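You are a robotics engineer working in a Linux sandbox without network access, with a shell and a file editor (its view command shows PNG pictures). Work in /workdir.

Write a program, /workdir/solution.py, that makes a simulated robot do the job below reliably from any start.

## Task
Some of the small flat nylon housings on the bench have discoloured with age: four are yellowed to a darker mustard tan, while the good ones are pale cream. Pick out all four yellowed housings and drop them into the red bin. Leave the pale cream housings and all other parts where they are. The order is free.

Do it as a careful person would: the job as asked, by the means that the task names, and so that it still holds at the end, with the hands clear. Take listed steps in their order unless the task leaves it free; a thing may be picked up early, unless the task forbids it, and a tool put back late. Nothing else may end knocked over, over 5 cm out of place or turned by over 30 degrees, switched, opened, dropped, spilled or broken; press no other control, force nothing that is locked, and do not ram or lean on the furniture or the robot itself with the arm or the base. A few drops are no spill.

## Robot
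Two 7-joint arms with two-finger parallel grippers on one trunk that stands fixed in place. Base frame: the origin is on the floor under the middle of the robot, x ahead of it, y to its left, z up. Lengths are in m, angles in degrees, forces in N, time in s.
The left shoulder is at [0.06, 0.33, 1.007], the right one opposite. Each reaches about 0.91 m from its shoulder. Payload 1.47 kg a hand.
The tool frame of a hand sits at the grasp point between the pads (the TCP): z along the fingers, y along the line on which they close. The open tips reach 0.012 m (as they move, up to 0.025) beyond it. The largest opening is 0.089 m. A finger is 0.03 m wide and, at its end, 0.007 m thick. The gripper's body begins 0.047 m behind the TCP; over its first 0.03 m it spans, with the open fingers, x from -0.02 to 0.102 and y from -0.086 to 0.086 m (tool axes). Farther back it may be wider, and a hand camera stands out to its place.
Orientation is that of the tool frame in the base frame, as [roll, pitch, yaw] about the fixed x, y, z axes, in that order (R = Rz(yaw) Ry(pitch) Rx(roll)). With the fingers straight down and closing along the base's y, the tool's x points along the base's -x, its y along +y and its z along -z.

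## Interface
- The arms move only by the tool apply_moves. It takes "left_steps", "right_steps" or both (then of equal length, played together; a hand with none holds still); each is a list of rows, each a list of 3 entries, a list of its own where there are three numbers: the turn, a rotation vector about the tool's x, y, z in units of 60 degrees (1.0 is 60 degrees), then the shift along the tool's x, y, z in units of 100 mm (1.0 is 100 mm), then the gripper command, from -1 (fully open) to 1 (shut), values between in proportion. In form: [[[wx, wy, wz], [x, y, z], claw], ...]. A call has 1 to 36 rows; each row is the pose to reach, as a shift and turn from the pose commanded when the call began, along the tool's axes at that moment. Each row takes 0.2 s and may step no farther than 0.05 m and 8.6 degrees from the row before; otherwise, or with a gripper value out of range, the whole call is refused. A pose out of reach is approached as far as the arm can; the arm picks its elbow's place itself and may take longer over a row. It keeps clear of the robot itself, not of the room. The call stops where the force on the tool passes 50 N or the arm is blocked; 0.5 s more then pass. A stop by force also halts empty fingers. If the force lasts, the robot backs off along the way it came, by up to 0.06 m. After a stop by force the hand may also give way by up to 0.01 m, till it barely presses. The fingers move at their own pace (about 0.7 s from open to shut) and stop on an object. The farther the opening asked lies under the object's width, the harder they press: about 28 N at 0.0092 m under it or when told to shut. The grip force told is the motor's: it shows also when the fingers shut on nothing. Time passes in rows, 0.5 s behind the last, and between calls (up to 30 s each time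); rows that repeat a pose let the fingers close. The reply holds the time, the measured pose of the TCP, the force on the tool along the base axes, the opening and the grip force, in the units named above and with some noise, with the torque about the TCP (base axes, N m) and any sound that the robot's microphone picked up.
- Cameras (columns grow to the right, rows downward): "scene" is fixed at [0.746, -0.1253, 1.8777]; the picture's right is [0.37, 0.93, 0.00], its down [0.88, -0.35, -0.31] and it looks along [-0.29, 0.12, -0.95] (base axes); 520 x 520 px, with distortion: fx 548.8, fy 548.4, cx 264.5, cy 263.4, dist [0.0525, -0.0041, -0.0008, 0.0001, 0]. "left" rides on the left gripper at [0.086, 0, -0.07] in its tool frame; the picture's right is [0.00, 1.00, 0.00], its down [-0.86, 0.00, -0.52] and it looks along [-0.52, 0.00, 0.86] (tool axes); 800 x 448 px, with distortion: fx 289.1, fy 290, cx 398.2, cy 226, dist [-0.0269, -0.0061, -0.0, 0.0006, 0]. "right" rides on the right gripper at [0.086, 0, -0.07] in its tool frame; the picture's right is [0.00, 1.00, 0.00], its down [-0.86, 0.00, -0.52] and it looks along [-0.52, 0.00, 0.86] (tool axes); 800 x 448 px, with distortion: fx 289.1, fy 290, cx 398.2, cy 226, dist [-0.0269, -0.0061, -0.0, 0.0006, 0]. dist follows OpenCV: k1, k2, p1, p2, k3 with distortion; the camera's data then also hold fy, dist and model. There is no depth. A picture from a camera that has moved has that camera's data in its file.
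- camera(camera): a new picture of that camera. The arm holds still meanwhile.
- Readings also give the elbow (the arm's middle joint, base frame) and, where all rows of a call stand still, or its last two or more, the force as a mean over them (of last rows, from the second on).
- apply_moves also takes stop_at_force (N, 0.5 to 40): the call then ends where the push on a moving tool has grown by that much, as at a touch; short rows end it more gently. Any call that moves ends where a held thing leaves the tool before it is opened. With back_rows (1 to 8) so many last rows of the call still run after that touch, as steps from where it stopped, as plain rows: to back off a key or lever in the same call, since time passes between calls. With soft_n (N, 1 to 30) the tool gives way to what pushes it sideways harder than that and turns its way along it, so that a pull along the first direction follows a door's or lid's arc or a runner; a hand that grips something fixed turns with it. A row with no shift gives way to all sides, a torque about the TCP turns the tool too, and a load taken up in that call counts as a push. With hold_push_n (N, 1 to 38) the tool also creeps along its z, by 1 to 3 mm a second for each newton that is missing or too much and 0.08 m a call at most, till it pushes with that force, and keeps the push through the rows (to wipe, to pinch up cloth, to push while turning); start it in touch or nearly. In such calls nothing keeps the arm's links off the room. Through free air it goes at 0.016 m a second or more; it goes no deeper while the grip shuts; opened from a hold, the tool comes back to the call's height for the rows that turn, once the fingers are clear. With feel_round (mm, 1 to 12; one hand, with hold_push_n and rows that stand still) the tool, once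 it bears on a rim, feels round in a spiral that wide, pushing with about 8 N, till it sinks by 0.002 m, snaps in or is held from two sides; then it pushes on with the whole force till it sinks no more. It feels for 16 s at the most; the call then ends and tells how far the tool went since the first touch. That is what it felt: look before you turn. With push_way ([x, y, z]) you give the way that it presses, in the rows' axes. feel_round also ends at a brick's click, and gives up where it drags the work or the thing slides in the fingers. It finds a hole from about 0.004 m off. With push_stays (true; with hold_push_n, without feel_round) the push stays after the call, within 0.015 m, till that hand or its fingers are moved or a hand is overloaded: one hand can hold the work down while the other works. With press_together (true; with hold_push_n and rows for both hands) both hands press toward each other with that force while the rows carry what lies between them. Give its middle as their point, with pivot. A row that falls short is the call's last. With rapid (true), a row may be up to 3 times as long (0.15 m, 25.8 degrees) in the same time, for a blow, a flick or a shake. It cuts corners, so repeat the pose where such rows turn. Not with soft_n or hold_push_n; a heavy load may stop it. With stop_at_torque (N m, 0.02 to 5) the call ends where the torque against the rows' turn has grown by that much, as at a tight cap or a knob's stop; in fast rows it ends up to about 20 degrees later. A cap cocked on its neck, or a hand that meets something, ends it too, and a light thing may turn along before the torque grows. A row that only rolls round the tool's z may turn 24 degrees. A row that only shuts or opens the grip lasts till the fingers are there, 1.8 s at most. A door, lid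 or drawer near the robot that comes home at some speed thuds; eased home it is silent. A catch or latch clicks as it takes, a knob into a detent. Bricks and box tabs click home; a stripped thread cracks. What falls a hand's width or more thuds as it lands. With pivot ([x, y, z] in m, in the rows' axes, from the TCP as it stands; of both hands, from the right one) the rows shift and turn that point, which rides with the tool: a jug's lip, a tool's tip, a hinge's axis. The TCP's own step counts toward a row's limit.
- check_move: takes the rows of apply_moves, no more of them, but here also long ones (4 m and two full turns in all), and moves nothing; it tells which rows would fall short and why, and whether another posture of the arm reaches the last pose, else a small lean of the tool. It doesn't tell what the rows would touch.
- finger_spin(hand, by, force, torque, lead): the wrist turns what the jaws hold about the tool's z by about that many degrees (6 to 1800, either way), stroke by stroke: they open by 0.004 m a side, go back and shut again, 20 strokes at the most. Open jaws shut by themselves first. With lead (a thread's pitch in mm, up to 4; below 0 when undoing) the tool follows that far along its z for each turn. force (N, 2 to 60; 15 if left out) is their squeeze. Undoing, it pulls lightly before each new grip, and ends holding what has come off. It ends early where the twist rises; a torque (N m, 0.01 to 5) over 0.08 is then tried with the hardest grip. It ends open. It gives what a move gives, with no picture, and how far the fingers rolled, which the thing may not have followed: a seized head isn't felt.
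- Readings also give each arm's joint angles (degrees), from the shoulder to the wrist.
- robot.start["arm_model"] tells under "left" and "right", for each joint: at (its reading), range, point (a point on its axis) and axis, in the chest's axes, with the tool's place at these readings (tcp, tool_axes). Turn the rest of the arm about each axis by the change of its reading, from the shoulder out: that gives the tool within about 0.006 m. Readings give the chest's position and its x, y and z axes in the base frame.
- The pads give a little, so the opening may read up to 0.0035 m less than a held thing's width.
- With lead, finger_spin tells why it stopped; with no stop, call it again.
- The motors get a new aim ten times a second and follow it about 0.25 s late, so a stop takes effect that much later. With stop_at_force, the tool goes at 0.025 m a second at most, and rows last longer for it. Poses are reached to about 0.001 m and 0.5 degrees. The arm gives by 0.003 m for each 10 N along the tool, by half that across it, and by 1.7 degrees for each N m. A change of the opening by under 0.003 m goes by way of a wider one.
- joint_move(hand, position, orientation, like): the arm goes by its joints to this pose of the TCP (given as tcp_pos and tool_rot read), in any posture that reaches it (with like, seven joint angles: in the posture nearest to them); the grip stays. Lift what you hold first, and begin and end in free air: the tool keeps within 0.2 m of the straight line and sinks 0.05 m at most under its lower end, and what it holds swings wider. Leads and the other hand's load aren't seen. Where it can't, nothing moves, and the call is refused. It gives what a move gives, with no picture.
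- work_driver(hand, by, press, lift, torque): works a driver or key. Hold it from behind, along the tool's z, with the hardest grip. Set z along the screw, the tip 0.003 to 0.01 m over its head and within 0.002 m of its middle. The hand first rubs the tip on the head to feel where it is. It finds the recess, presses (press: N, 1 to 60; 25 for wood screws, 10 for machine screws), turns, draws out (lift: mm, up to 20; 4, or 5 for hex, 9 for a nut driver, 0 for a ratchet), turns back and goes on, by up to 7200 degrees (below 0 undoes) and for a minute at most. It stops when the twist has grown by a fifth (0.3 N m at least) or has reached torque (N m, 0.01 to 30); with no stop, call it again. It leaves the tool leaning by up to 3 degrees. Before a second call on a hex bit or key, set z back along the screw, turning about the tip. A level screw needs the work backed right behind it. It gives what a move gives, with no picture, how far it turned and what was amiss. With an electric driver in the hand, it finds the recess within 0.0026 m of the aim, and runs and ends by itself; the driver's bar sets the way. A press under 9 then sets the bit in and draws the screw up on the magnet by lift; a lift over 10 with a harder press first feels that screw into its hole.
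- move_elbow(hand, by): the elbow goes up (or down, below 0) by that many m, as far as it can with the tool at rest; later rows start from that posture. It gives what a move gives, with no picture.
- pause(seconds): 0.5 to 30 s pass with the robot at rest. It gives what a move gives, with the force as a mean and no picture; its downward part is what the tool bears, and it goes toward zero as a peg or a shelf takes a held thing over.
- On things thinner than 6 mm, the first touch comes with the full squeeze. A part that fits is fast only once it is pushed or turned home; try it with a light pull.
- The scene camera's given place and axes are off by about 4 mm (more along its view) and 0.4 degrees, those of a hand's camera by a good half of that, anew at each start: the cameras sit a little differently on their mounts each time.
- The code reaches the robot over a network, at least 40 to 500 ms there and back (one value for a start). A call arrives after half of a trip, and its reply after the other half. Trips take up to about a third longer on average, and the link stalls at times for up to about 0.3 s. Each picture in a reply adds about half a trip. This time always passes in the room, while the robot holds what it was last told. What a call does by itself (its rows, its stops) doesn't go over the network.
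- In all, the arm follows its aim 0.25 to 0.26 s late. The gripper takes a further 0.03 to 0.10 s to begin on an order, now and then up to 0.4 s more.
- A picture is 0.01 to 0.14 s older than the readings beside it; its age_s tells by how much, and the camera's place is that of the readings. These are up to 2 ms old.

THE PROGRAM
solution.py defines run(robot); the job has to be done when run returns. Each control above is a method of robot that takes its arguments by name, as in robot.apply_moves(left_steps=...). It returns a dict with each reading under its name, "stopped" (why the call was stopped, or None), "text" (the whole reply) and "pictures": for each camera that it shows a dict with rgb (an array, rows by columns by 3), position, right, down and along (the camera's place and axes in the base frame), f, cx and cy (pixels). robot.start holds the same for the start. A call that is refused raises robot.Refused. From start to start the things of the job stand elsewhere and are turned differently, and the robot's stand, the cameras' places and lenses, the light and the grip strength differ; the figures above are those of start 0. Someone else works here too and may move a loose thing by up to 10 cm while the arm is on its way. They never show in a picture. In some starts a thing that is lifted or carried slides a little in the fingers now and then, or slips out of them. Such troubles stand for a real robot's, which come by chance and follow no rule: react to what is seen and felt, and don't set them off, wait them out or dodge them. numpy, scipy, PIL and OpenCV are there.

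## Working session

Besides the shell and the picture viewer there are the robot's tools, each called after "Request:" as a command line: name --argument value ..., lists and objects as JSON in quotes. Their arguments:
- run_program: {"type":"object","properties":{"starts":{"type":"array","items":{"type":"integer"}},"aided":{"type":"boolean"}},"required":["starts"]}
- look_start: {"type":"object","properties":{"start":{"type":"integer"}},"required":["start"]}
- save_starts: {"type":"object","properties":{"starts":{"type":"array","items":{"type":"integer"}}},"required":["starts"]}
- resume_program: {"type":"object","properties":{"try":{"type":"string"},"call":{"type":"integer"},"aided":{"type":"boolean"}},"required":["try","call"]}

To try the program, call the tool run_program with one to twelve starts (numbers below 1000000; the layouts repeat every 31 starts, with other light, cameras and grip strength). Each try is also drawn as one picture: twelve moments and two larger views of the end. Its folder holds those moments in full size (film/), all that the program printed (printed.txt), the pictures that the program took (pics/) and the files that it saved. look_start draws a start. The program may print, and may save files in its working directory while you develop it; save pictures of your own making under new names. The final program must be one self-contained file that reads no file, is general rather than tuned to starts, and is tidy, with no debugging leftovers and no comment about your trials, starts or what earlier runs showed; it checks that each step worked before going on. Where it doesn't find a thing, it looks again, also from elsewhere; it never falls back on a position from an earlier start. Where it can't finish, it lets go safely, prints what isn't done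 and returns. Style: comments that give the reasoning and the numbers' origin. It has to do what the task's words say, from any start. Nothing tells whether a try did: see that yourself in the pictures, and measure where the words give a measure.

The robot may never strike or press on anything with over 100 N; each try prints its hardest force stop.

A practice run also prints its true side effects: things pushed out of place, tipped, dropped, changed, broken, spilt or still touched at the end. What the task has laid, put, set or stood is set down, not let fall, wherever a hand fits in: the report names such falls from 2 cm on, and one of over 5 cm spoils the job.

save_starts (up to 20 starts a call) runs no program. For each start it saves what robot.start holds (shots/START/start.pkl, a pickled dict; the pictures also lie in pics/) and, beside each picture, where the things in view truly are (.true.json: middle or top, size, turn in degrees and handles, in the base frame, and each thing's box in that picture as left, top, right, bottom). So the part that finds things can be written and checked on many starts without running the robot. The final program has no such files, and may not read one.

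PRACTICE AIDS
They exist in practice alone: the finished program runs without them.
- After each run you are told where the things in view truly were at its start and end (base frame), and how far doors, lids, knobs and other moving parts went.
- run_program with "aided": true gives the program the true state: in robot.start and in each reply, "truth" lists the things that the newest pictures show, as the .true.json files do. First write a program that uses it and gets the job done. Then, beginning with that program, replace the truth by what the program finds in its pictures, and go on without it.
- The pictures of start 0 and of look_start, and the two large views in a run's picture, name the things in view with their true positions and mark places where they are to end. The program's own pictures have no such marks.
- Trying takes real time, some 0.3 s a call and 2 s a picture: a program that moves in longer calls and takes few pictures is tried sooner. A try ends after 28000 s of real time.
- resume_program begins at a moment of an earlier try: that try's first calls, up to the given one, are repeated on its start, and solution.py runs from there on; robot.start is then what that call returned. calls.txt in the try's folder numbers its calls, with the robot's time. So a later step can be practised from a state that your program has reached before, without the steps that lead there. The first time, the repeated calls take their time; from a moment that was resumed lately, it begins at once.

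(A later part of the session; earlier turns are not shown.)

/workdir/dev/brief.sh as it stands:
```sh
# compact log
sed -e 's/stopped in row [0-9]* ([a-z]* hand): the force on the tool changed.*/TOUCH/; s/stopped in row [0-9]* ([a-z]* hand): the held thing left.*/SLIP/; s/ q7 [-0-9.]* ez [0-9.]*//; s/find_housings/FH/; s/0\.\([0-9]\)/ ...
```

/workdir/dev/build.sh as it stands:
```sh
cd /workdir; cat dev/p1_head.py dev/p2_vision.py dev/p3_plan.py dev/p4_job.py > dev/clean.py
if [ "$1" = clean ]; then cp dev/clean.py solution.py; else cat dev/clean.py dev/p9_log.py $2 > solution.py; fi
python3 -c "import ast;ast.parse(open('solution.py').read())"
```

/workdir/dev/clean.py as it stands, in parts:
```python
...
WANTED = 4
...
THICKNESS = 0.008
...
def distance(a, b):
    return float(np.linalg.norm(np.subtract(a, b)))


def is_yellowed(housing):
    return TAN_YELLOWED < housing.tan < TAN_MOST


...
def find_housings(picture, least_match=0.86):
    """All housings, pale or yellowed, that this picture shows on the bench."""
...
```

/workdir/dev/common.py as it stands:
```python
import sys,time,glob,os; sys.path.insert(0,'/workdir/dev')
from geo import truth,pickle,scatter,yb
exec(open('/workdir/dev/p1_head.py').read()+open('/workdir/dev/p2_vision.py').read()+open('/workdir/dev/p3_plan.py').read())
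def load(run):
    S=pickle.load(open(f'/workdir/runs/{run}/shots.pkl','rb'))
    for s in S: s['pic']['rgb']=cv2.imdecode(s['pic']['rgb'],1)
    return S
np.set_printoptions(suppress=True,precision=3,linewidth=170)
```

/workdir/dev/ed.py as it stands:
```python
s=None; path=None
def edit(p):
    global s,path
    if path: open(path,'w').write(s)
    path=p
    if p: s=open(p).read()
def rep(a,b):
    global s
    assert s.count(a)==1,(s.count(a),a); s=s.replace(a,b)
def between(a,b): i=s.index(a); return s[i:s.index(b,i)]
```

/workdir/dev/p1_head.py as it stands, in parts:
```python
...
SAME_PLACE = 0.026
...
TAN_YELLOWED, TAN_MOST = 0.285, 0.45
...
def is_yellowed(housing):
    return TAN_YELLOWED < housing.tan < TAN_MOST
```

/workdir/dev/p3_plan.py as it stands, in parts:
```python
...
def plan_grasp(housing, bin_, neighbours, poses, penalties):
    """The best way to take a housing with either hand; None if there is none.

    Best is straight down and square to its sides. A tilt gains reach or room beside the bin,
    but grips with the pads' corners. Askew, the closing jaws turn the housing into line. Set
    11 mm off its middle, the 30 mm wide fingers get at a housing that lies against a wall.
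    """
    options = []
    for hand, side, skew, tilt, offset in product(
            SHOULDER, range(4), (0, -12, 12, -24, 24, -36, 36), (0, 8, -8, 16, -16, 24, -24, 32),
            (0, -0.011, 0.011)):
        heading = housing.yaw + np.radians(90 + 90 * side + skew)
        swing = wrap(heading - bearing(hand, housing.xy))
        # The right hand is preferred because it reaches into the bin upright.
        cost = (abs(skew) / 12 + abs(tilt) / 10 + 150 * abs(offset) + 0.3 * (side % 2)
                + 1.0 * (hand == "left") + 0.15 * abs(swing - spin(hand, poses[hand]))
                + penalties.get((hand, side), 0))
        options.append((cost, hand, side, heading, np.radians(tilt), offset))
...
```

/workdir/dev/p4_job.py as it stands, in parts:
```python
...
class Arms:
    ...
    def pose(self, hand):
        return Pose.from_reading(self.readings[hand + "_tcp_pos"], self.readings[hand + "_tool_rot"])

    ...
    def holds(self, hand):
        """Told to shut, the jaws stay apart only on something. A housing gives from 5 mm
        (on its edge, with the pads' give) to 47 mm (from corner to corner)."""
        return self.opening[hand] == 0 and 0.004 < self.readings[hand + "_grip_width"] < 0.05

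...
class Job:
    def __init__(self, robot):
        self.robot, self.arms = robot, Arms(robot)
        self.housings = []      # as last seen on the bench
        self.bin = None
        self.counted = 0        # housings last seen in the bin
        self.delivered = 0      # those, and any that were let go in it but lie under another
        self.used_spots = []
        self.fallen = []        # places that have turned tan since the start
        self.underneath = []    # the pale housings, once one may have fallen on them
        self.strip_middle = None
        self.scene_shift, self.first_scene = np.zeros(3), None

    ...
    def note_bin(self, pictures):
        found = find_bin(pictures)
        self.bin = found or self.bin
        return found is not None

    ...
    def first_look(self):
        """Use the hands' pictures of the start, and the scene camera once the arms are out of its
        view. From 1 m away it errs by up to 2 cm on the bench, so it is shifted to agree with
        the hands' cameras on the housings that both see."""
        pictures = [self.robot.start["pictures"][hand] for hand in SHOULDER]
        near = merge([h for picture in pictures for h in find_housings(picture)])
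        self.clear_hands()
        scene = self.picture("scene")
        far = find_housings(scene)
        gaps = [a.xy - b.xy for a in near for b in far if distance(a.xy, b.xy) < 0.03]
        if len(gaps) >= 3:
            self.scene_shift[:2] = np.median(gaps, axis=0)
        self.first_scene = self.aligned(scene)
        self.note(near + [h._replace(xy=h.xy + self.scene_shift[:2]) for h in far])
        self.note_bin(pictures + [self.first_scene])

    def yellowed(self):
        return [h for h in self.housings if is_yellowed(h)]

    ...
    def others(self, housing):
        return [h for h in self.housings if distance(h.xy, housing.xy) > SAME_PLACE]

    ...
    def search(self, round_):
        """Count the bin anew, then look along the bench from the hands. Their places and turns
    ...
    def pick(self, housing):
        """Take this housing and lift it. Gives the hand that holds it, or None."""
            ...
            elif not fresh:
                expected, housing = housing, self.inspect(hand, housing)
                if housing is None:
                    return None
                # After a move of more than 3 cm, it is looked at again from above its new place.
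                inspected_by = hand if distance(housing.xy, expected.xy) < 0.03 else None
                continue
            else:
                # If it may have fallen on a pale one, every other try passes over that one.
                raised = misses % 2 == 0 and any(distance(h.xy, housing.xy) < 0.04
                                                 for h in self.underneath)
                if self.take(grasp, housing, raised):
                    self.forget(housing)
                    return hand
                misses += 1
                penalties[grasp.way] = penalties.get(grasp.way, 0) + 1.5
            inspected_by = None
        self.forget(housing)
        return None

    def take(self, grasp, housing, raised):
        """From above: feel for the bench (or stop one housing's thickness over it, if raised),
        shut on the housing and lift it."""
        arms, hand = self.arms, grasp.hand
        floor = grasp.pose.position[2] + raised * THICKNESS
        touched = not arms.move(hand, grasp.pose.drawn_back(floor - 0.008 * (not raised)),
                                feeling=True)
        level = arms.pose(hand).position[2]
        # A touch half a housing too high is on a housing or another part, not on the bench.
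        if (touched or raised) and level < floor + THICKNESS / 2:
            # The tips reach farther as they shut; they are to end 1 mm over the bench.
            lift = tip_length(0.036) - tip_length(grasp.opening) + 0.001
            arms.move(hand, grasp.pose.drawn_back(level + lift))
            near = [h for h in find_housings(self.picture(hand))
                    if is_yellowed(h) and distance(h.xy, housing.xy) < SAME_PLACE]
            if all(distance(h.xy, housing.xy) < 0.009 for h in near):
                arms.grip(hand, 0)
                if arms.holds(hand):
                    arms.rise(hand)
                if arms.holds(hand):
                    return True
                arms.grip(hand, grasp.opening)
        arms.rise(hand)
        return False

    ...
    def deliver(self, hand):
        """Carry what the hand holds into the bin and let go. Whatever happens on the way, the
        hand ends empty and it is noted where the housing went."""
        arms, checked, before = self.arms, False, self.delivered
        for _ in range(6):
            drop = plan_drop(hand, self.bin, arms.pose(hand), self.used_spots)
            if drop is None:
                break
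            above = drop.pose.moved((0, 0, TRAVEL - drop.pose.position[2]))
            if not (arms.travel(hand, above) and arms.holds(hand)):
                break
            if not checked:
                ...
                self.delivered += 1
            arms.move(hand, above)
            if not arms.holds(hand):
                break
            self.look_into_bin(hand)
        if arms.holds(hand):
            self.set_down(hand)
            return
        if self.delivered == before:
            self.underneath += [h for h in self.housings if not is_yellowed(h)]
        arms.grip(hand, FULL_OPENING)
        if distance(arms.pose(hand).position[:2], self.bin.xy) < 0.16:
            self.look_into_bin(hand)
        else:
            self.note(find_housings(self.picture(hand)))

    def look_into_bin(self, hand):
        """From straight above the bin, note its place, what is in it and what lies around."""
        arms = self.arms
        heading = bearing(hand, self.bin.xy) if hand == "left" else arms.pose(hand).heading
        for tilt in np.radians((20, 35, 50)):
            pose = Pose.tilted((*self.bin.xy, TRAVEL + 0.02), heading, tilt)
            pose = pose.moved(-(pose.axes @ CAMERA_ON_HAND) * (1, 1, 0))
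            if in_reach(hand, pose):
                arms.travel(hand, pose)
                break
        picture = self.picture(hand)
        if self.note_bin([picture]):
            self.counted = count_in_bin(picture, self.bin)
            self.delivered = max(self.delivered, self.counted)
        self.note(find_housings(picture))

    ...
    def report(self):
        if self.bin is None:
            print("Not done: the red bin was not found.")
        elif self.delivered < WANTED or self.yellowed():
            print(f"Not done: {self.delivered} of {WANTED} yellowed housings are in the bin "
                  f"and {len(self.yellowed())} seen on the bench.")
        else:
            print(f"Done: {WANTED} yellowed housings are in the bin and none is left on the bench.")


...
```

```bash
cd /workdir; python3 dev/events.py $(cd runs; ls -d 013*); grep -h "JM" runs/013_start18/log.txt | head -3 | cut -c1-150; grep -n "look_into_bin #" runs/013_start22/log.txt runs/013_start18/log.txt | sed 's/.*start//; s/log.txt:[0-9]*://' | tr '\n' ';'; echo; grep "^find_housings" runs/013_start18/log.txt | tail -1 | cut -c1-260
```

```text
start18 Jl Jr i lT.886 w36 STOP@16:_hook:0.884:touch STOP@19:_hook:0.907:near the robot's body); the command  STOP@21:rise:0.928: can: row 2 (row 2: the arm would meet the robot's body STOP@22:arrive:0.989: can: row 8 (row 8: joint 3, 5 at its end (1 is at the  q7=-171.7@22 STOP@23:arrive:0.992: can: row 1 (row 1: joint 3, 5 at its end (1 is at the  q7=-172.0@23 
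   [edge [[.453, .198, .864], [.511, .128, .879]]] STOP@25:park:0.999: can: row 1 (row 1: joint 3, 5 at its end (1 is at the  q7=-171.0@25 Jl i Jl rT.881 w39 
   [bin Bin(.689,-.183 4)] BINMOVED C0 | C1 | i rT.882 w36 C2 | i lT.882 w36 
   [bin Bin(.606,-.256 4)] BINMOVED C2 | C3 | F[[.503 .126]] i A[] i A[] i A[H(.520,.115 52 tan.40 m.79 i A[H(.509,.130 260 tan.29 m.67 rT.881 w8 C3 | C3 | S S S S
start19 Jl i lT.886 w36 q7=-169.9@14 q7=-169.4@15 STOP@16:_hook:0.884:touch 
   [edge [[.614, .364, .879]]] Jl i rT.881 w39 
   [bin Bin(.496,-.115 295)] BINMOVED C0 | C1 | i lT.882 w36 C2 | i lT.882 w36 
   [bin Bin(.609,-.133 294)] BINMOVED C2 | C3 | Jl F[[.608 .366]] i A[] i A[] i A[] i A[H(.626,.361 68 tan.34 m.85 lT.882 w8 C4 |
start22 Jl Jr i lT.886 w36 SLIP@16(0.424,0.204,0.93) 
   [edge []] Jl i rT.882 w36 
   [bin Bin(.577,-.294 113)] BINMOVED C0 | C1 | i lT.882 w36 C2 | i lT.882 w36 
   [bin Bin(.471,-.310 111)] BINMOVED C3 | C3 | C3 | S S S S
2 JM left [37.6, -46.1, -45.2, 116.5, -31.1, 98.3, -98.6] [-11.7, -27.1, -17.5, 118.6, -7.8, 87.5, -123.4] None
4 JM right [9.3, -31.8, -31.7, 118.1, -15.7, 89.7, -114.6] [-22.5, -25.8, -9.6, 118.5, -3.8, 87.3, -127.3] None
26 JM left [-146.4, -6.9, 172.3, 101.9, 176.1, -59.4, -171.0] [-52.1, -52.9, 59.3, 132.5, 48.0, 71.8, -32.1] None
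22/38 camera right look_into_bin #10;22/45 camera right look_into_bin #11;22/64 camera left look_into_bin #17;22/79 camera left look_into_bin #23;22/86 camera left look_into_bin #24;22/90 camera right look_into_bin #26;18/42 camera right look_into_bin #10;18/48 camera right look_into_bin #11;18/67 camera right look_into_bin #17;18/83 camera left look_into_bin #23;18/91 camera left look_into_bin #24;18/115 camera right look_into_bin #33;18/120 camera right look_into_bin #35;
find_housings [H(0.630,0.196 272 tan0.18 m0.99) H(0.631,-0.013 268 tan0.15 m0.99) H(0.875,0.052 152 tan0.19 m0.98) H(0.900,0.008 312 tan0.21 m0.98) H(0.532,0.070 216 tan0.20 m0.98)]
```

```bash
cd /workdir/dev; python3 - <<'E'
from common import *
S=load('013_start18'); last=None
for i,s in enumerate(S):
    for h in find_housings(s['pic']):
        if distance(h.xy,(.533,.08))<.03 and h.tan<.26:
            print(i,s['n'],s['cam'][0],s['by'][:6],h.xy.round(3),round(np.degrees(h.yaw)),end=' | ')
E
cd ..; sh dev/brief.sh 013_start18 120 | sed -n '/^13 /,/^26 /p' | grep -v "^FH\|camera"
```

```text
0 5 s first_ [0.527 0.089] 272 | 1 7 l inspec [0.538 0.09 ] 272 | 2 8 s bin_st [0.528 0.089] 272 | 4 24 l work [0.538 0.09 ] 272 | 6 29 s bin_st [0.528 0.09 ] 272 | 9 41 s bin_st [0.527 0.09 ] 272 | 13 52 s bin_st [0.528 0.09 ] 272 | 15 60 r delive [0.534 0.087] 272 | 16 61 s bin_st [0.527 0.09 ] 272 | 17 67 r look_i [0.534 0.088] 272 | 19 71 s bin_st [0.527 0.09 ] 272 | 22 81 s bin_st [0.527 0.09 ] 272 | 24 91 l look_i [0.539 0.09 ] 356 | 25 93 s overvi [0.527 0.089] 272 | 26 95 r inspec [0.532 0.089] 272 | 27 97 r inspec [0.532 0.089] 272 | 29 101 r inspec [0.531 0.089] 272 | 32 110 s bin_st [0.528 0.073] 216 | 34 117 s overvi [0.528 0.072] 216 | 37 126 r search [0.534 0.073] 216 | 38 129 l search [0.536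 0.07 ] 216 | 40 133 s overvi [0.528 0.073] 216 | 13 t26.9 work/_hook/take/grip left 5 P([.468 .131 .889] h-34 t-24) w .036  
14 t28.1 _hook/take/rise/move left 3 P([.506 .106 .99 ] h-34 t-24) w .036  
15 t31.6 _hook/travel/arrive/move left 14 P([.487 .132 .99 ] h-13 t66) w .036  
16 t36.9 run/work/_hook/move left 26 P([.488 .133 .884] h-13 t66) w .036 TOUCH
17 t38.8 run/work/_hook/grip left 5 P([.488 .132 .884] h-13 t66) w .0595  
18 t4.4 run/work/_hook/move left 2 P([.433 .144 .907] h-13 t66) w .0595  
19 t41.3 run/work/_hook/move left 3 P([.433 .144 .907] h-13 t66) w .0595 stopped in row 1 (left hand): the arm was block
20 t43.3 run/work/_hook/grip left 5 P([.433 .144 .907] h-13 t66) w .0888  
21 t45.1 _hook/travel/rise/move left 6 P([.392 .153 .928] h-13 t66) w .0888  ["left hand out of reach, approached as far
22 t47.8 _hook/travel/arrive/move left 10 P([.448 .136 .989] h-23 t14) w .0888  ['left hand out of reach, approached as 
23 t48.6 _hook/travel/arrive/move left 3 P([.449 .136 .992] h-23 t13) w .0888  ['left hand out of reach, approached as f
HOOK edge [[.453, .198, .864], [.511, .128, .879]]
plan_grasp [right P([ .535 -.051  .881] h128 t0) .060 [right 1]]
25 t5.0 pick/travel/park/move left 11 P([.439 .165 .999] h-19 t12) w .0888  ['left hand out of reach, approached as far 
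26 JM left [-146.4, -6.9, 172.3, 101.9, 176.1, -59.4, -171.0] [-52.1, -52.9, 59.3, 132.5, 48.0, 71.8, -32.1] None
```

```bash
cd /workdir; python3 - <<'E'
exec(open('dev/ed.py').read())
edit('dev/p4_job.py')
rep('''        self.underneath = []    # the pale housings, once one may have fallen on them
''','''        self.pale = []          # as first seen; one may later be hidden under a fallen housing
''')
rep('''        self.note_bin(pictures + [self.first_scene])
''','''        self.note_bin(pictures + [self.first_scene])
        self.pale = [h for h in self.housings if not is_yellowed(h)]
''')
rep(between('''                # If it may have fallen on a pale one''','''                if self.take('''),'''                # Within 5 cm of another housing it may have fallen on that one or stand beside
                # it, so every other try is made with the tips above that one's top.
                raised = misses % 2 == 0 and any(distance(h.xy, housing.xy) < 0.05
                                                 for h in self.pale + self.others(housing))
''')
rep("floor = grasp.pose.position[2] + raised * THICKNESS","floor = grasp.pose.position[2] + raised * (THICKNESS + 0.001)")
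rep("arms, checked, before = self.arms, False, self.delivered","arms, checked = self.arms, False")
rep('''        if self.delivered == before:
            self.underneath += [h for h in self.housings if not is_yellowed(h)]
''','')
rep('''        if self.note_bin([picture]):
            self.counted''','''        # A housing in the fingers could be taken for one in the bin.
        if self.note_bin([picture]) and not arms.holds(hand):
            self.counted''')
rep('''            print(f"Done: {WANTED} yellowed housings are in the bin and none is left on the bench.")''','''            print(f"Done: {WANTED} yellowed housings went into the bin, {self.counted} can be told "
                  "apart there, and none is seen on the bench.")''')
edit(None)
E
sh dev/build.sh; sed -n '/^# -* the job/,$p' dev/p4_job.py
```

```text
# ---------------------------------------------------------------- the job
MOST_STEPS = 30     # four picks are needed; the rest is for slips, misses and searches
SEARCH_ROUNDS = 3


class Job:
    def __init__(self, robot):
        self.robot, self.arms = robot, Arms(robot)
        self.housings = []      # as last seen on the bench
        self.bin = None
        self.counted = 0        # housings last seen in the bin
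        self.delivered = 0      # those, and any that were let go in it but lie under another
        self.used_spots = []
        self.fallen = []        # places that have turned tan since the start
        self.pale = []          # as first seen; one may later be hidden under a fallen housing
        self.strip_middle = None
        self.scene_shift, self.first_scene = np.zeros(3), None

    # -- looking
    def picture(self, camera):
        picture = self.robot.camera(camera=camera)["pictures"][camera]
        return self.aligned(picture) if camera == "scene" else picture

    def aligned(self, scene):
        return dict(scene, position=scene["position"] + self.scene_shift)

    def note(self, sightings):
        """Take in new sightings. They replace the old places, but not a higher tan."""
        self.housings = merge(sightings + [old._replace(match=0) for old in self.housings])
        if self.strip_middle is None and self.housings:
            self.strip_middle = np.median([h.xy for h in self.housings], axis=0)

    def note_bin(self, pictures):
        found = find_bin(pictures)
        self.bin = found or self.bin
        return found is not None

    def bin_stands(self, picture):
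        """Whether the bin is still in its place, by this picture and the scene camera's. If not,
        it is found anew, though only roughly where an arm hides a part of it."""
        pictures = [picture, self.picture("scene")]
        if not any(bin_moved(p, self.bin) for p in pictures):
            return True
        self.note_bin(pictures)
        return False

    def first_look(self):
        """Use the hands' pictures of the start, and the scene camera once the arms are out of its
        view. From 1 m away it errs by up to 2 cm on the bench, so it is shifted to agree with
        the hands' cameras on the housings that both see."""
        pictures = [self.robot.start["pictures"][hand] for hand in SHOULDER]
        near = merge([h for picture in pictures for h in find_housings(picture)])
        self.clear_hands()
        scene = self.picture("scene")
        far = find_housings(scene)
        gaps = [a.xy - b.xy for a in near for b in far if distance(a.xy, b.xy) < 0.03]
        if len(gaps) >= 3:
            self.scene_shift[:2] = np.median(gaps, axis=0)
        self.first_scene = self.aligned(scene)
        self.note(near + [h._replace(xy=h.xy + self.scene_shift[:2]) for h in far])
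        self.note_bin(pictures + [self.first_scene])
        self.pale = [h for h in self.housings if not is_yellowed(h)]

    def yellowed(self):
        return [h for h in self.housings if is_yellowed(h)]

    def forget(self, housing):
        self.housings = self.others(housing)

    def others(self, housing):
        return [h for h in self.housings if distance(h.xy, housing.xy) > SAME_PLACE]

    def overview(self):
        """With both arms out of the way, look at the whole bench from the scene camera."""
        self.clear_hands()
        scene = self.picture("scene")
        self.note(find_housings(scene))
        self.note_bin([scene])
        if self.bin and self.delivered < WANTED and not self.yellowed():
            self.fallen = find_fallen(scene, self.first_scene, self.bin)
            self.note([Housing(xy, 0, TAN_YELLOWED + 0.01, 0) for xy in self.fallen])

    def search(self, round_):
        """Count the bin anew, then look along the bench from the hands. Their places and turns
        change with each round, so that glare and the bin hide other parts of it each time."""
        if self.bin:
            self.look_into_bin("right")
        x, swing = ((0.5, -1.2), (0.56, 1.2), (0.53, 0))[round_ % 3]
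        for hand, y in (("right", -0.42), ("right", -0.1), ("left", 0.15), ("left", 0.42)):
            if self.bin and (self.yellowed() or self.counted == WANTED):
                return
            place = np.array([x, y, BENCH + 0.24])
            self.arms.travel(hand, Pose.tilted(place, bearing(hand, place) + swing, 0.25))
            picture = self.picture(hand)
            self.note(find_housings(picture))
            if self.bin is None:
                self.note_bin([picture])

    def inspect(self, hand, expected):
        """From above its expected place, find a housing that now proves to be yellowed. If glare
        pales it, step to where the lamps aren't mirrored in it. It may have been moved by 10 cm."""
        above, awry = self.arms.pose(hand), []
        inward = turn(bearing(hand, above.position) + np.pi)
        for step in ((0, 0), (0.05, 0.1), (0.05, -0.1), (0.13, 0)):
            if any(step):
                aside = above.moved((*(inward @ step), 0.01))
                if not (in_reach(hand, aside) and self.arms.arrive(hand, aside)):
                    continue
            picture = self.picture(hand)
            seen = sorted(find_housings(picture), key=lambda h: distance(h.xy, expected.xy))
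            self.note(seen)
            there = [h for h in seen if distance(h.xy, expected.xy) < SAME_PLACE]
            around = [h for h in seen if distance(h.xy, expected.xy) < 0.13]
            proven = [h for h in there or around if is_yellowed(h)]
            if proven:
                if not there:
                    self.forget(expected)
                self.bin_stands(picture)
                return proven[0]
            # Only what has newly come to a place is taken without a clean outline: other parts
            # on the bench are of much the same colour.
            if any(distance(xy, expected.xy) < SAME_PLACE for xy in self.fallen):
                awry += fit_awry(picture, expected.xy)
        self.forget(expected)
        return max(awry, key=lambda h: h.match, default=None)

    # -- picking
    def pick(self, housing):
        """Take this housing and lift it. Gives the hand that holds it, or None."""
        arms, penalties, inspected_by, misses = self.arms, {}, None, 0
        for _ in range(8):
            grasp = plan_grasp(housing, self.bin, self.others(housing), arms.poses(), penalties)
            if grasp is None:
                print(f"No way to grip the housing at {housing.xy.round(3)}.")
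                break
            hand, above = grasp.hand, grasp.pose.drawn_back(TRAVEL)
            fresh = inspected_by == hand
            arms.opening[hand] = grasp.opening if fresh else FULL_OPENING
            if not arms.travel(hand, above):
                penalties[grasp.way] = penalties.get(grasp.way, 0) + 3
            elif not fresh:
                expected, housing = housing, self.inspect(hand, housing)
                if housing is None:
                    return None
                # After a move of more than 3 cm, it is looked at again from above its new place.
                inspected_by = hand if distance(housing.xy, expected.xy) < 0.03 else None
                continue
            else:
                # Within 5 cm of another housing it may have fallen on that one or stand beside
                # it, so every other try is made with the tips above that one's top.
                raised = misses % 2 == 0 and any(distance(h.xy, housing.xy) < 0.05
                                                 for h in self.pale + self.others(housing))
                if self.take(grasp, housing, raised):
                    self.forget(housing)
                    return hand
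                misses += 1
                penalties[grasp.way] = penalties.get(grasp.way, 0) + 1.5
            inspected_by = None
        self.forget(housing)
        return None

    def take(self, grasp, housing, raised):
        """From above: feel for the bench (or stop one housing's thickness over it, if raised),
        shut on the housing and lift it."""
        arms, hand = self.arms, grasp.hand
        floor = grasp.pose.position[2] + raised * (THICKNESS + 0.001)
        touched = not arms.move(hand, grasp.pose.drawn_back(floor - 0.008 * (not raised)),
                                feeling=True)
        level = arms.pose(hand).position[2]
        # A touch half a housing too high is on a housing or another part, not on the bench.
        if (touched or raised) and level < floor + THICKNESS / 2:
            # The tips reach farther as they shut; they are to end 1 mm over the bench.
            lift = tip_length(0.036) - tip_length(grasp.opening) + 0.001
            arms.move(hand, grasp.pose.drawn_back(level + lift))
            near = [h for h in find_housings(self.picture(hand))
                    if is_yellowed(h) and distance(h.xy, housing.xy) < SAME_PLACE]
            if all(distance(h.xy, housing.xy) < 0.009 for h in near):
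                arms.grip(hand, 0)
                if arms.holds(hand):
                    arms.rise(hand)
                if arms.holds(hand):
                    return True
                arms.grip(hand, grasp.opening)
        arms.rise(hand)
        return False

    # -- delivering
    def deliver(self, hand):
        """Carry what the hand holds into the bin and let go. Whatever happens on the way, the
        hand ends empty and it is noted where the housing went."""
        arms, checked = self.arms, False
        for _ in range(6):
            drop = plan_drop(hand, self.bin, arms.pose(hand), self.used_spots)
            if drop is None:
                break
            above = drop.pose.moved((0, 0, TRAVEL - drop.pose.position[2]))
            if not (arms.travel(hand, above) and arms.holds(hand)):
                break
            if not checked:
                checked = True
                if not self.bin_stands(self.picture(hand)):
                    self.look_into_bin(hand)
                    continue
            arms.move(hand, drop.pose, feeling=True)
            # Stopped well short, the hand is on the rim: the bin isn't where it was seen.
            if arms.holds(hand) and distance(arms.pose(hand).position, drop.pose.position) < 0.015:
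                arms.grip(hand, RELEASE_OPENING)
                self.used_spots.append(drop.spot)
                self.delivered += 1
            arms.move(hand, above)
            if not arms.holds(hand):
                break
            self.look_into_bin(hand)
        if arms.holds(hand):
            self.set_down(hand)
            return
        arms.grip(hand, FULL_OPENING)
        if distance(arms.pose(hand).position[:2], self.bin.xy) < 0.16:
            self.look_into_bin(hand)
        else:
            self.note(find_housings(self.picture(hand)))

    def look_into_bin(self, hand):
        """From straight above the bin, note its place, what is in it and what lies around."""
        arms = self.arms
        heading = bearing(hand, self.bin.xy) if hand == "left" else arms.pose(hand).heading
        for tilt in np.radians((20, 35, 50)):
            pose = Pose.tilted((*self.bin.xy, TRAVEL + 0.02), heading, tilt)
            pose = pose.moved(-(pose.axes @ CAMERA_ON_HAND) * (1, 1, 0))
            if in_reach(hand, pose):
                arms.travel(hand, pose)
                break
        picture = self.picture(hand)
        # A housing in the fingers could be taken for one in the bin.
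        if self.note_bin([picture]) and not arms.holds(hand):
            self.counted = count_in_bin(picture, self.bin)
            self.delivered = max(self.delivered, self.counted)
        self.note(find_housings(picture))

    def set_down(self, hand):
        """Lay the held housing on a free place amid the others, near the right arm, which
        reaches the bin wherever it stands."""
        arms = self.arms
        middle = self.strip_middle
        places = [middle + step for step in product((-0.05, 0, 0.05), np.arange(-0.2, 0.21, 0.04))]

        def merit(xy):
            room = min([distance(xy, h.xy) for h in self.housings] + [distance(xy, self.bin.xy) - 0.13])
            return min(room, 0.065) - 0.15 * distance(xy, SHOULDER["right"][:2])

        for xy in sorted(places, key=merit, reverse=True):
            pose = Pose.tilted((*xy, TRAVEL), bearing(hand, xy))
            if in_reach(hand, pose) and (arms.travel(hand, pose) or not arms.holds(hand)):
                break
        self.overview()

    # -- the whole
    def work(self):
        self.first_look()
        rounds = 0
        for _ in range(MOST_STEPS):
            if self.bin and self.yellowed():
                # From right to left, so that the arms take turns only once.
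                hand = self.pick(min(self.yellowed(), key=lambda h: h.xy[1]))
                if hand:
                    self.deliver(hand)
                continue
            self.overview()
            if self.bin and self.yellowed():
                continue
            # Where not all are seen in the bin, the bench is searched before it is believed
            # that one hides another.
            if (self.counted == WANTED or (self.delivered >= WANTED and rounds > 0)
                    or rounds == SEARCH_ROUNDS):
                break
            self.search(rounds)
            rounds += 1

    def clear_hands(self):
        for hand in SHOULDER:
            if self.arms.holds(hand):
                self.arms.lay_down(hand)
            self.arms.park(hand)

    def report(self):
        if self.bin is None:
            print("Not done: the red bin was not found.")
        elif self.delivered < WANTED or self.yellowed():
            print(f"Not done: {self.delivered} of {WANTED} yellowed housings are in the bin "
                  f"and {len(self.yellowed())} seen on the bench.")
        else:
            print(f"Done: {WANTED} yellowed housings went into the bin, {self.counted} can be told "
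                  "apart there, and none is seen on the bench.")


def run(robot):
    job = Job(robot)
    for step in (job.work, job.clear_hands):
        try:
            step()
        except robot.Refused as refusal:
            print(f"The robot refused a call: {refusal}")
    job.report()
```

```bash
cd /workdir; python3 - <<'E'
exec(open('dev/ed.py').read())
edit('dev/p4_job.py')
rep('''        self.pale = []          # as''','''        self.given_up = []      # places where a pick came to nothing since the last search
        self.pale = []          # as''')
rep('''        return [h for h in self.housings if is_yellowed(h)]
''','''        return [h for h in self.housings if is_yellowed(h) and not is_at(h, self.given_up)]
''')
rep("if self.bin and self.delivered < WANTED and not self.yellowed():","if self.bin and self.delivered < WANTED:")
rep("if any(distance(xy, expected.xy) < SAME_PLACE for xy in self.fallen):","if is_at(expected, self.fallen):")
rep('''                hand = self.pick(min(self.yellowed(), key=lambda h: h.xy[1]))
                if hand:
                    self.deliver(hand)
''','''                housing = min(self.yellowed(), key=lambda h: h.xy[1])
                hand = self.pick(housing)
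                if hand:
                    self.deliver(hand)
                else:
                    self.given_up.append(housing.xy)
''')
rep('''            self.search(rounds)
            rounds += 1
''','''            self.search(rounds)
            self.given_up, rounds = [], rounds + 1
''')
rep('''        elif self.delivered < WANTED or self.yellowed():
            print(f"Not done: {self.delivered} of {WANTED} yellowed housings are in the bin "
                  f"and {len(self.yellowed())} seen on the bench.")
''','''        elif self.delivered < WANTED or self.yellowed():
            left = [h.xy.round(2).tolist() for h in self.housings if is_yellowed(h)]
            print(f"Not done: {self.delivered} of {WANTED} yellowed housings went into the bin. "
                  f"Still seen on the bench: {left or 'none'}.")
''')
edit('dev/p1_head.py')
rep('''    return TAN_YELLOWED < housing.tan < TAN_MOST
''','''    return TAN_YELLOWED < housing.tan < TAN_MOST


def is_at(housing, places):
    return any(distance(housing.xy, xy) < SAME_PLACE for xy in places)
''')
edit(None)
E
cat > dev/hook_tilt.py <<'E'

_product = product
_n = [0]
_take = Job.take
def _t(self, *a):
    r = _take(self, *a); _n[0] += r; return r
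Job.take = _t
def product(*a, **k):
    if len(a) == 5 and a[3] == (0, 8, -8, 16, -16, 24, -24, 32):
        a = (*a[:3], ((32,), (40,))[_n[0] % 2], a[4])
    return _product(*a, **k)
E
sh dev/build.sh x dev/hook_tilt.py
```

```text
(no output)
```

Request:
run_program --starts '[20,23]' --aided true

```text
start 20: the program ran to its end; ended at 244 s after 124 calls; force stops 0; side effects: none; picture: runs/014_start20/film.png
truly, at the start (base frame, m): yellowed nylon housing middle [0.749, -0.035, 0.864], turned 31.0 degrees; red scrap bin middle [0.57, -0.198, 0.9], turned 11.0 degrees; yellowed nylon housing middle [0.736, 0.073, 0.864], turned -89.0 degrees; yellowed nylon housing middle [0.644, 0.185, 0.864], turned 37.0 degrees; yellowed nylon housing middle [0.583, 0.321, 0.864], turned 88.0 degrees; pale nylon housing middle [0.584, -0.01, 0.864], turned -90.0 degrees; pale nylon housing middle [0.684, -0.11, 0.864], turned -90.0 degrees
truly, at the end (base frame, m): yellowed nylon housing middle [0.552, -0.242, 0.868], turned -75.0 degrees; red scrap bin middle [0.57, -0.198, 0.9], turned 11.0 degrees; yellowed nylon housing middle [0.539, -0.17, 0.868], turned -105.0 degrees; yellowed nylon housing middle [0.562, -0.218, 0.883], turned 2.0 degrees; yellowed nylon housing middle [0.575, -0.184, 0.868], turned -16.0 degrees; nail brush middle [0.59, -0.48, 0.877], turned -10.0 degrees; parts tray middle [0.63, -0.65, 0.875], turned -90.0 degrees
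truly, parts that move: kitchen scale tare button slides from 0 (shut) to 2 (open) mm: -0 at the start, -0 to -0 on the way, -0 at the end; tester power switch turns from -25 (shut) to 25 (open) degrees: -25 at the start, -25 to -25 on the way, -25 at the end; tester range dial turns from -80 (shut) to 80 (open) degrees: -80 at the start, -80 to -80 on the way, -80 at the end
Done: 4 yellowed housings went into the bin, 3 can be told apart there, and none is seen on the bench.

start 23: the program ran to its end; ended at 231 s after 128 calls; force stops 0; side effects: none; picture: runs/014_start23/film.png
truly, at the start (base frame, m): yellowed nylon housing middle [0.461, -0.007, 0.864], turned 7.0 degrees; red scrap bin middle [0.56, -0.259, 0.9], turned 69.0 degrees; yellowed nylon housing middle [0.696, 0.19, 0.864], turned 141.0 degrees; yellowed nylon housing middle [0.494, 0.322, 0.864], turned 143.0 degrees; yellowed nylon housing middle [0.65, 0.261, 0.864], turned -83.0 degrees; pale nylon housing middle [0.534, -0.01, 0.864], turned -90.0 degrees; pale nylon housing middle [0.634, 0.1, 0.864], turned -90.0 degrees
truly, at the end (base frame, m): yellowed nylon housing middle [0.566, -0.297, 0.868], turned -4.0 degrees; red scrap bin middle [0.56, -0.259, 0.9], turned 69.0 degrees; yellowed nylon housing middle [0.593, -0.258, 0.868], turned 137.0 degrees; yellowed nylon housing middle [0.53, -0.284, 0.868], turned 153.0 degrees; yellowed nylon housing middle [0.55, -0.218, 0.868], turned -176.0 degrees; nail brush middle [0.54, -0.48, 0.877], turned -10.0 degrees; parts tray middle [0.58, -0.65, 0.875], turned -90.0 degrees; sponge middle [0.7, -0.47, 0.876]
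truly, parts that move: kitchen scale tare button slides from 0 (shut) to 2 (open) mm: -0 at the start, -0 to -0 on the way, -0 at the end; degreaser spray bottle trigger turns from 0 (shut) to 20 (open) degrees: -0 at the start, -0 to -0 on the way, -0 at the end; tester power switch turns from -25 (shut) to 25 (open) degrees: -25 at the start, -25 to -25 on the way, -25 at the end; tester range dial turns from -80 (shut) to 80 (open) degrees: -80 at the start, -80 to -80 on the way, -80 at the end
Done: 4 yellowed housings went into the bin, 4 can be told apart there, and none is seen on the bench.
```

```bash
cd /workdir; python3 dev/events.py $(cd runs; ls -d 014*); sed -i 's/(0, 8, -8, 16, -16, 24, -24, 32),$/(0, 8, -8, 16, -16, 24, -24, 32, 40),/' dev/p3_plan.py; sed -n '/^def plan_grasp/,/^    best_cost, best/p' dev/p3_plan.py; sh dev/build.sh
```

```text
start20 Jl Jr i rT.886 w39 C1 | i rT.886 w36 C2 | i i rT.886 w39 C2 | i i i lT.886 w0 w56 i i i lT.886 w32 C3 | Jl C3 | S S S S Jl
start23 Jl Jr i rT.886 w36 C1 | i i i i i i i i i i rT.887 w36 C2 | i i i lT.887 w36 C3 | F[] C3 | S S S S i i rT.886 w36 C4 |
def plan_grasp(housing, bin_, neighbours, poses, penalties):
    """The best way to take a housing with either hand; None if there is none.

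    Best is straight down and square to its sides. A tilt gains reach or room beside the bin,
    but grips with the pads' corners. Askew, the closing jaws turn the housing into line. Set
    11 mm off its middle, the 30 mm wide fingers get at a housing that lies against a wall.
    """
    options = []
    for hand, side, skew, tilt, offset in product(
            SHOULDER, range(4), (0, -12, 12, -24, 24, -36, 36), (0, 8, -8, 16, -16, 24, -24, 32, 40),
            (0, -0.011, 0.011)):
        heading = housing.yaw + np.radians(90 + 90 * side + skew)
        swing = wrap(heading - bearing(hand, housing.xy))
        # The right hand is preferred because it reaches into the bin upright.
        cost = (abs(skew) / 12 + abs(tilt) / 10 + 150 * abs(offset) + 0.3 * (side % 2)
                + 1.0 * (hand == "left") + 0.15 * abs(swing - spin(hand, poses[hand]))
                + penalties.get((hand, side), 0))
        options.append((cost, hand, side, heading, np.radians(tilt), offset))

    best_cost, best = np.inf, None
```

```bash
cd /workdir; sh dev/brief.sh 014_start23 175 | grep -A1 "camera.*\(inspect\|overview\|search\|first_look\)" | grep -v "^--" | paste - - | sed 's/camera //; s/\tFH//; s/ [0-9]* tan/ t/g' | cut -c1-175 | head -24; sed -n 1,2p runs/014_start23/log.txt | cut -c1-300
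```

```text
5 scene first_look #0 [H(.693,.189 t.32 m.99) H(.459,-.007 t.35 m.99) H(.631,.100 t.18 m.99) H(.647,.260 t.27 m.99) H(.491,.321 t.36 m.99) H(.631,-.109 t.15 m.9
7 right inspect #1 [H(.462,-.007 t.34 m.99)]
25 right inspect #7 [H(.635,.100 t.18 m.98) H(.497,.321 t.35 m.98) H(.651,.260 t.35 m.98)]
28 right inspect #9 [H(.696,.190 t.35 m.98) H(.634,.100 t.18 m.97)]
31 right inspect #11 [H(.635,.100 t.18 m.98) H(.497,.321 t.35 m.98) H(.651,.261 t.35 m.98)]
34 right inspect #13 [H(.697,.189 t.35 m.98) H(.635,.099 t.18 m.97)]
37 right inspect #15 [H(.497,.321 t.35 m.98) H(.651,.260 t.35 m.98) H(.639,.103 t.18 m.86)]
40 right inspect #17 [H(.697,.189 t.35 m.98) H(.635,.100 t.18 m.97)]
43 right inspect #19 [H(.497,.321 t.35 m.98) H(.651,.260 t.35 m.98)]
46 right inspect #21 [H(.696,.189 t.35 m.98) H(.634,.100 t.18 m.97)]
49 right inspect #23 [H(.495,.322 t.23 m.99) H(.650,.261 t.31 m.98) H(.633,.100 t.18 m.97) H(.696,.190 t.34 m.97)]
51 right inspect #24 [H(.634,.100 t.18 m.98) H(.496,.322 t.35 m.98) H(.651,.261 t.24 m.98) H(.697,.190 t.30 m.98)]
70 left inspect #30 [H(.650,.259 t.26 m.99) H(.695,.190 t.36 m.97) H(.635,.102 t.19 m.97) H(.539,-.004 t.20 m.96)]
72 left inspect #31 [H(.648,.257 t.25 m.98) H(.633,.100 t.20 m.98) H(.694,.188 t.30 m.97) H(.634,-.104 t.17 m.97) H(.536,-.008 t.19 m.96)]
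74 left inspect #32 [H(.650,.261 t.36 m.98) H(.635,.105 t.20 m.97) H(.695,.193 t.36 m.96) H(.539,.007 t.20 m.87)]
92 scene overview #38 [H(.695,.190 t.32 m.99) H(.633,.101 t.18 m.99) H(.632,-.108 t.15 m.99) H(.901,-.090 t.21 m.98) H(.877,-.045 t.18 m.98) H(.534,-.009 t.19
96 right search #40 [H(.901,-.094 t.18 m.96) H(.878,-.049 t.14 m.95)]
98 right search #41 [H(.695,.187 t.36 m.98) H(.534,-.012 t.19 m.97) H(.632,.100 t.18 m.89)]
101 left search #42 [H(.630,.101 t.16 m.99) H(.692,.190 t.27 m.98) H(.533,-.008 t.19 m.97)]
103 left search #43 []
108 right inspect #44 []
110 right inspect #45 [H(.698,.190 t.36 m.98) H(.636,.100 t.18 m.97) H(.905,-.090 t.21 m.97) H(.880,-.045 t.16 m.95) H(.542,-.009 t.15 m.89)]
128 scene overview #51 [H(.633,.101 t.18 m.99) H(.877,-.045 t.18 m.98) H(.901,-.090 t.21 m.98) H(.533,-.009 t.19 m.98) H(.634,-.108 t.15 m.97)]
find_housings [H(0.461,-0.003 8 tan0.35 m0.99) H(0.491,0.322 144 tan0.21 m0.99) H(0.629,0.103 272 tan0.19 m0.98) H(0.690,0.193 144 tan0.33 m0.98) H(0.644,0.262 280 tan0.33 m0.98) H(0.630,-0.104 272 tan0.20 m0.98) H(0.533,-0.006 272 tan0.21 m0.97) H(0.879,0.125 68 tan0.22 m0.88)]
find_housings [H(0.461,-0.006 8 tan0.27 m0.99) H(0.631,-0.108 272 tan0.19 m0.98) H(0.633,0.101 268 tan0.18 m0.98) H(0.494,0.324 144 tan0.35 m0.98) H(0.534,-0.009 268 tan0.20 m0.98) H(0.695,0.189 144 tan0.32 m0.96) H(0.901,-0.090 312 tan0.20 m0.95) H(0.879,-0.044 160 tan0.12 m0.92)]
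```

```bash
cd /workdir; python3 - <<'E'
exec(open('dev/ed.py').read())
edit('dev/p4_job.py')
rep('''        above, awry = self.arms.pose(hand), []
''','''        above, awry = self.arms.pose(hand), []
        known = [h.xy for h in self.others(expected)]
''')
rep('''            around = [h for h in seen if distance(h.xy, expected.xy) < 0.13]
            proven = [h for h in there or around if is_yellowed(h)]
''','''            moved = [h for h in seen if distance(h.xy, expected.xy) < 0.13 and not is_at(h, known)]
            proven = [h for h in there or moved if is_yellowed(h)]
''')
edit(None)
E
sh dev/build.sh
```

```text
(no output)
```

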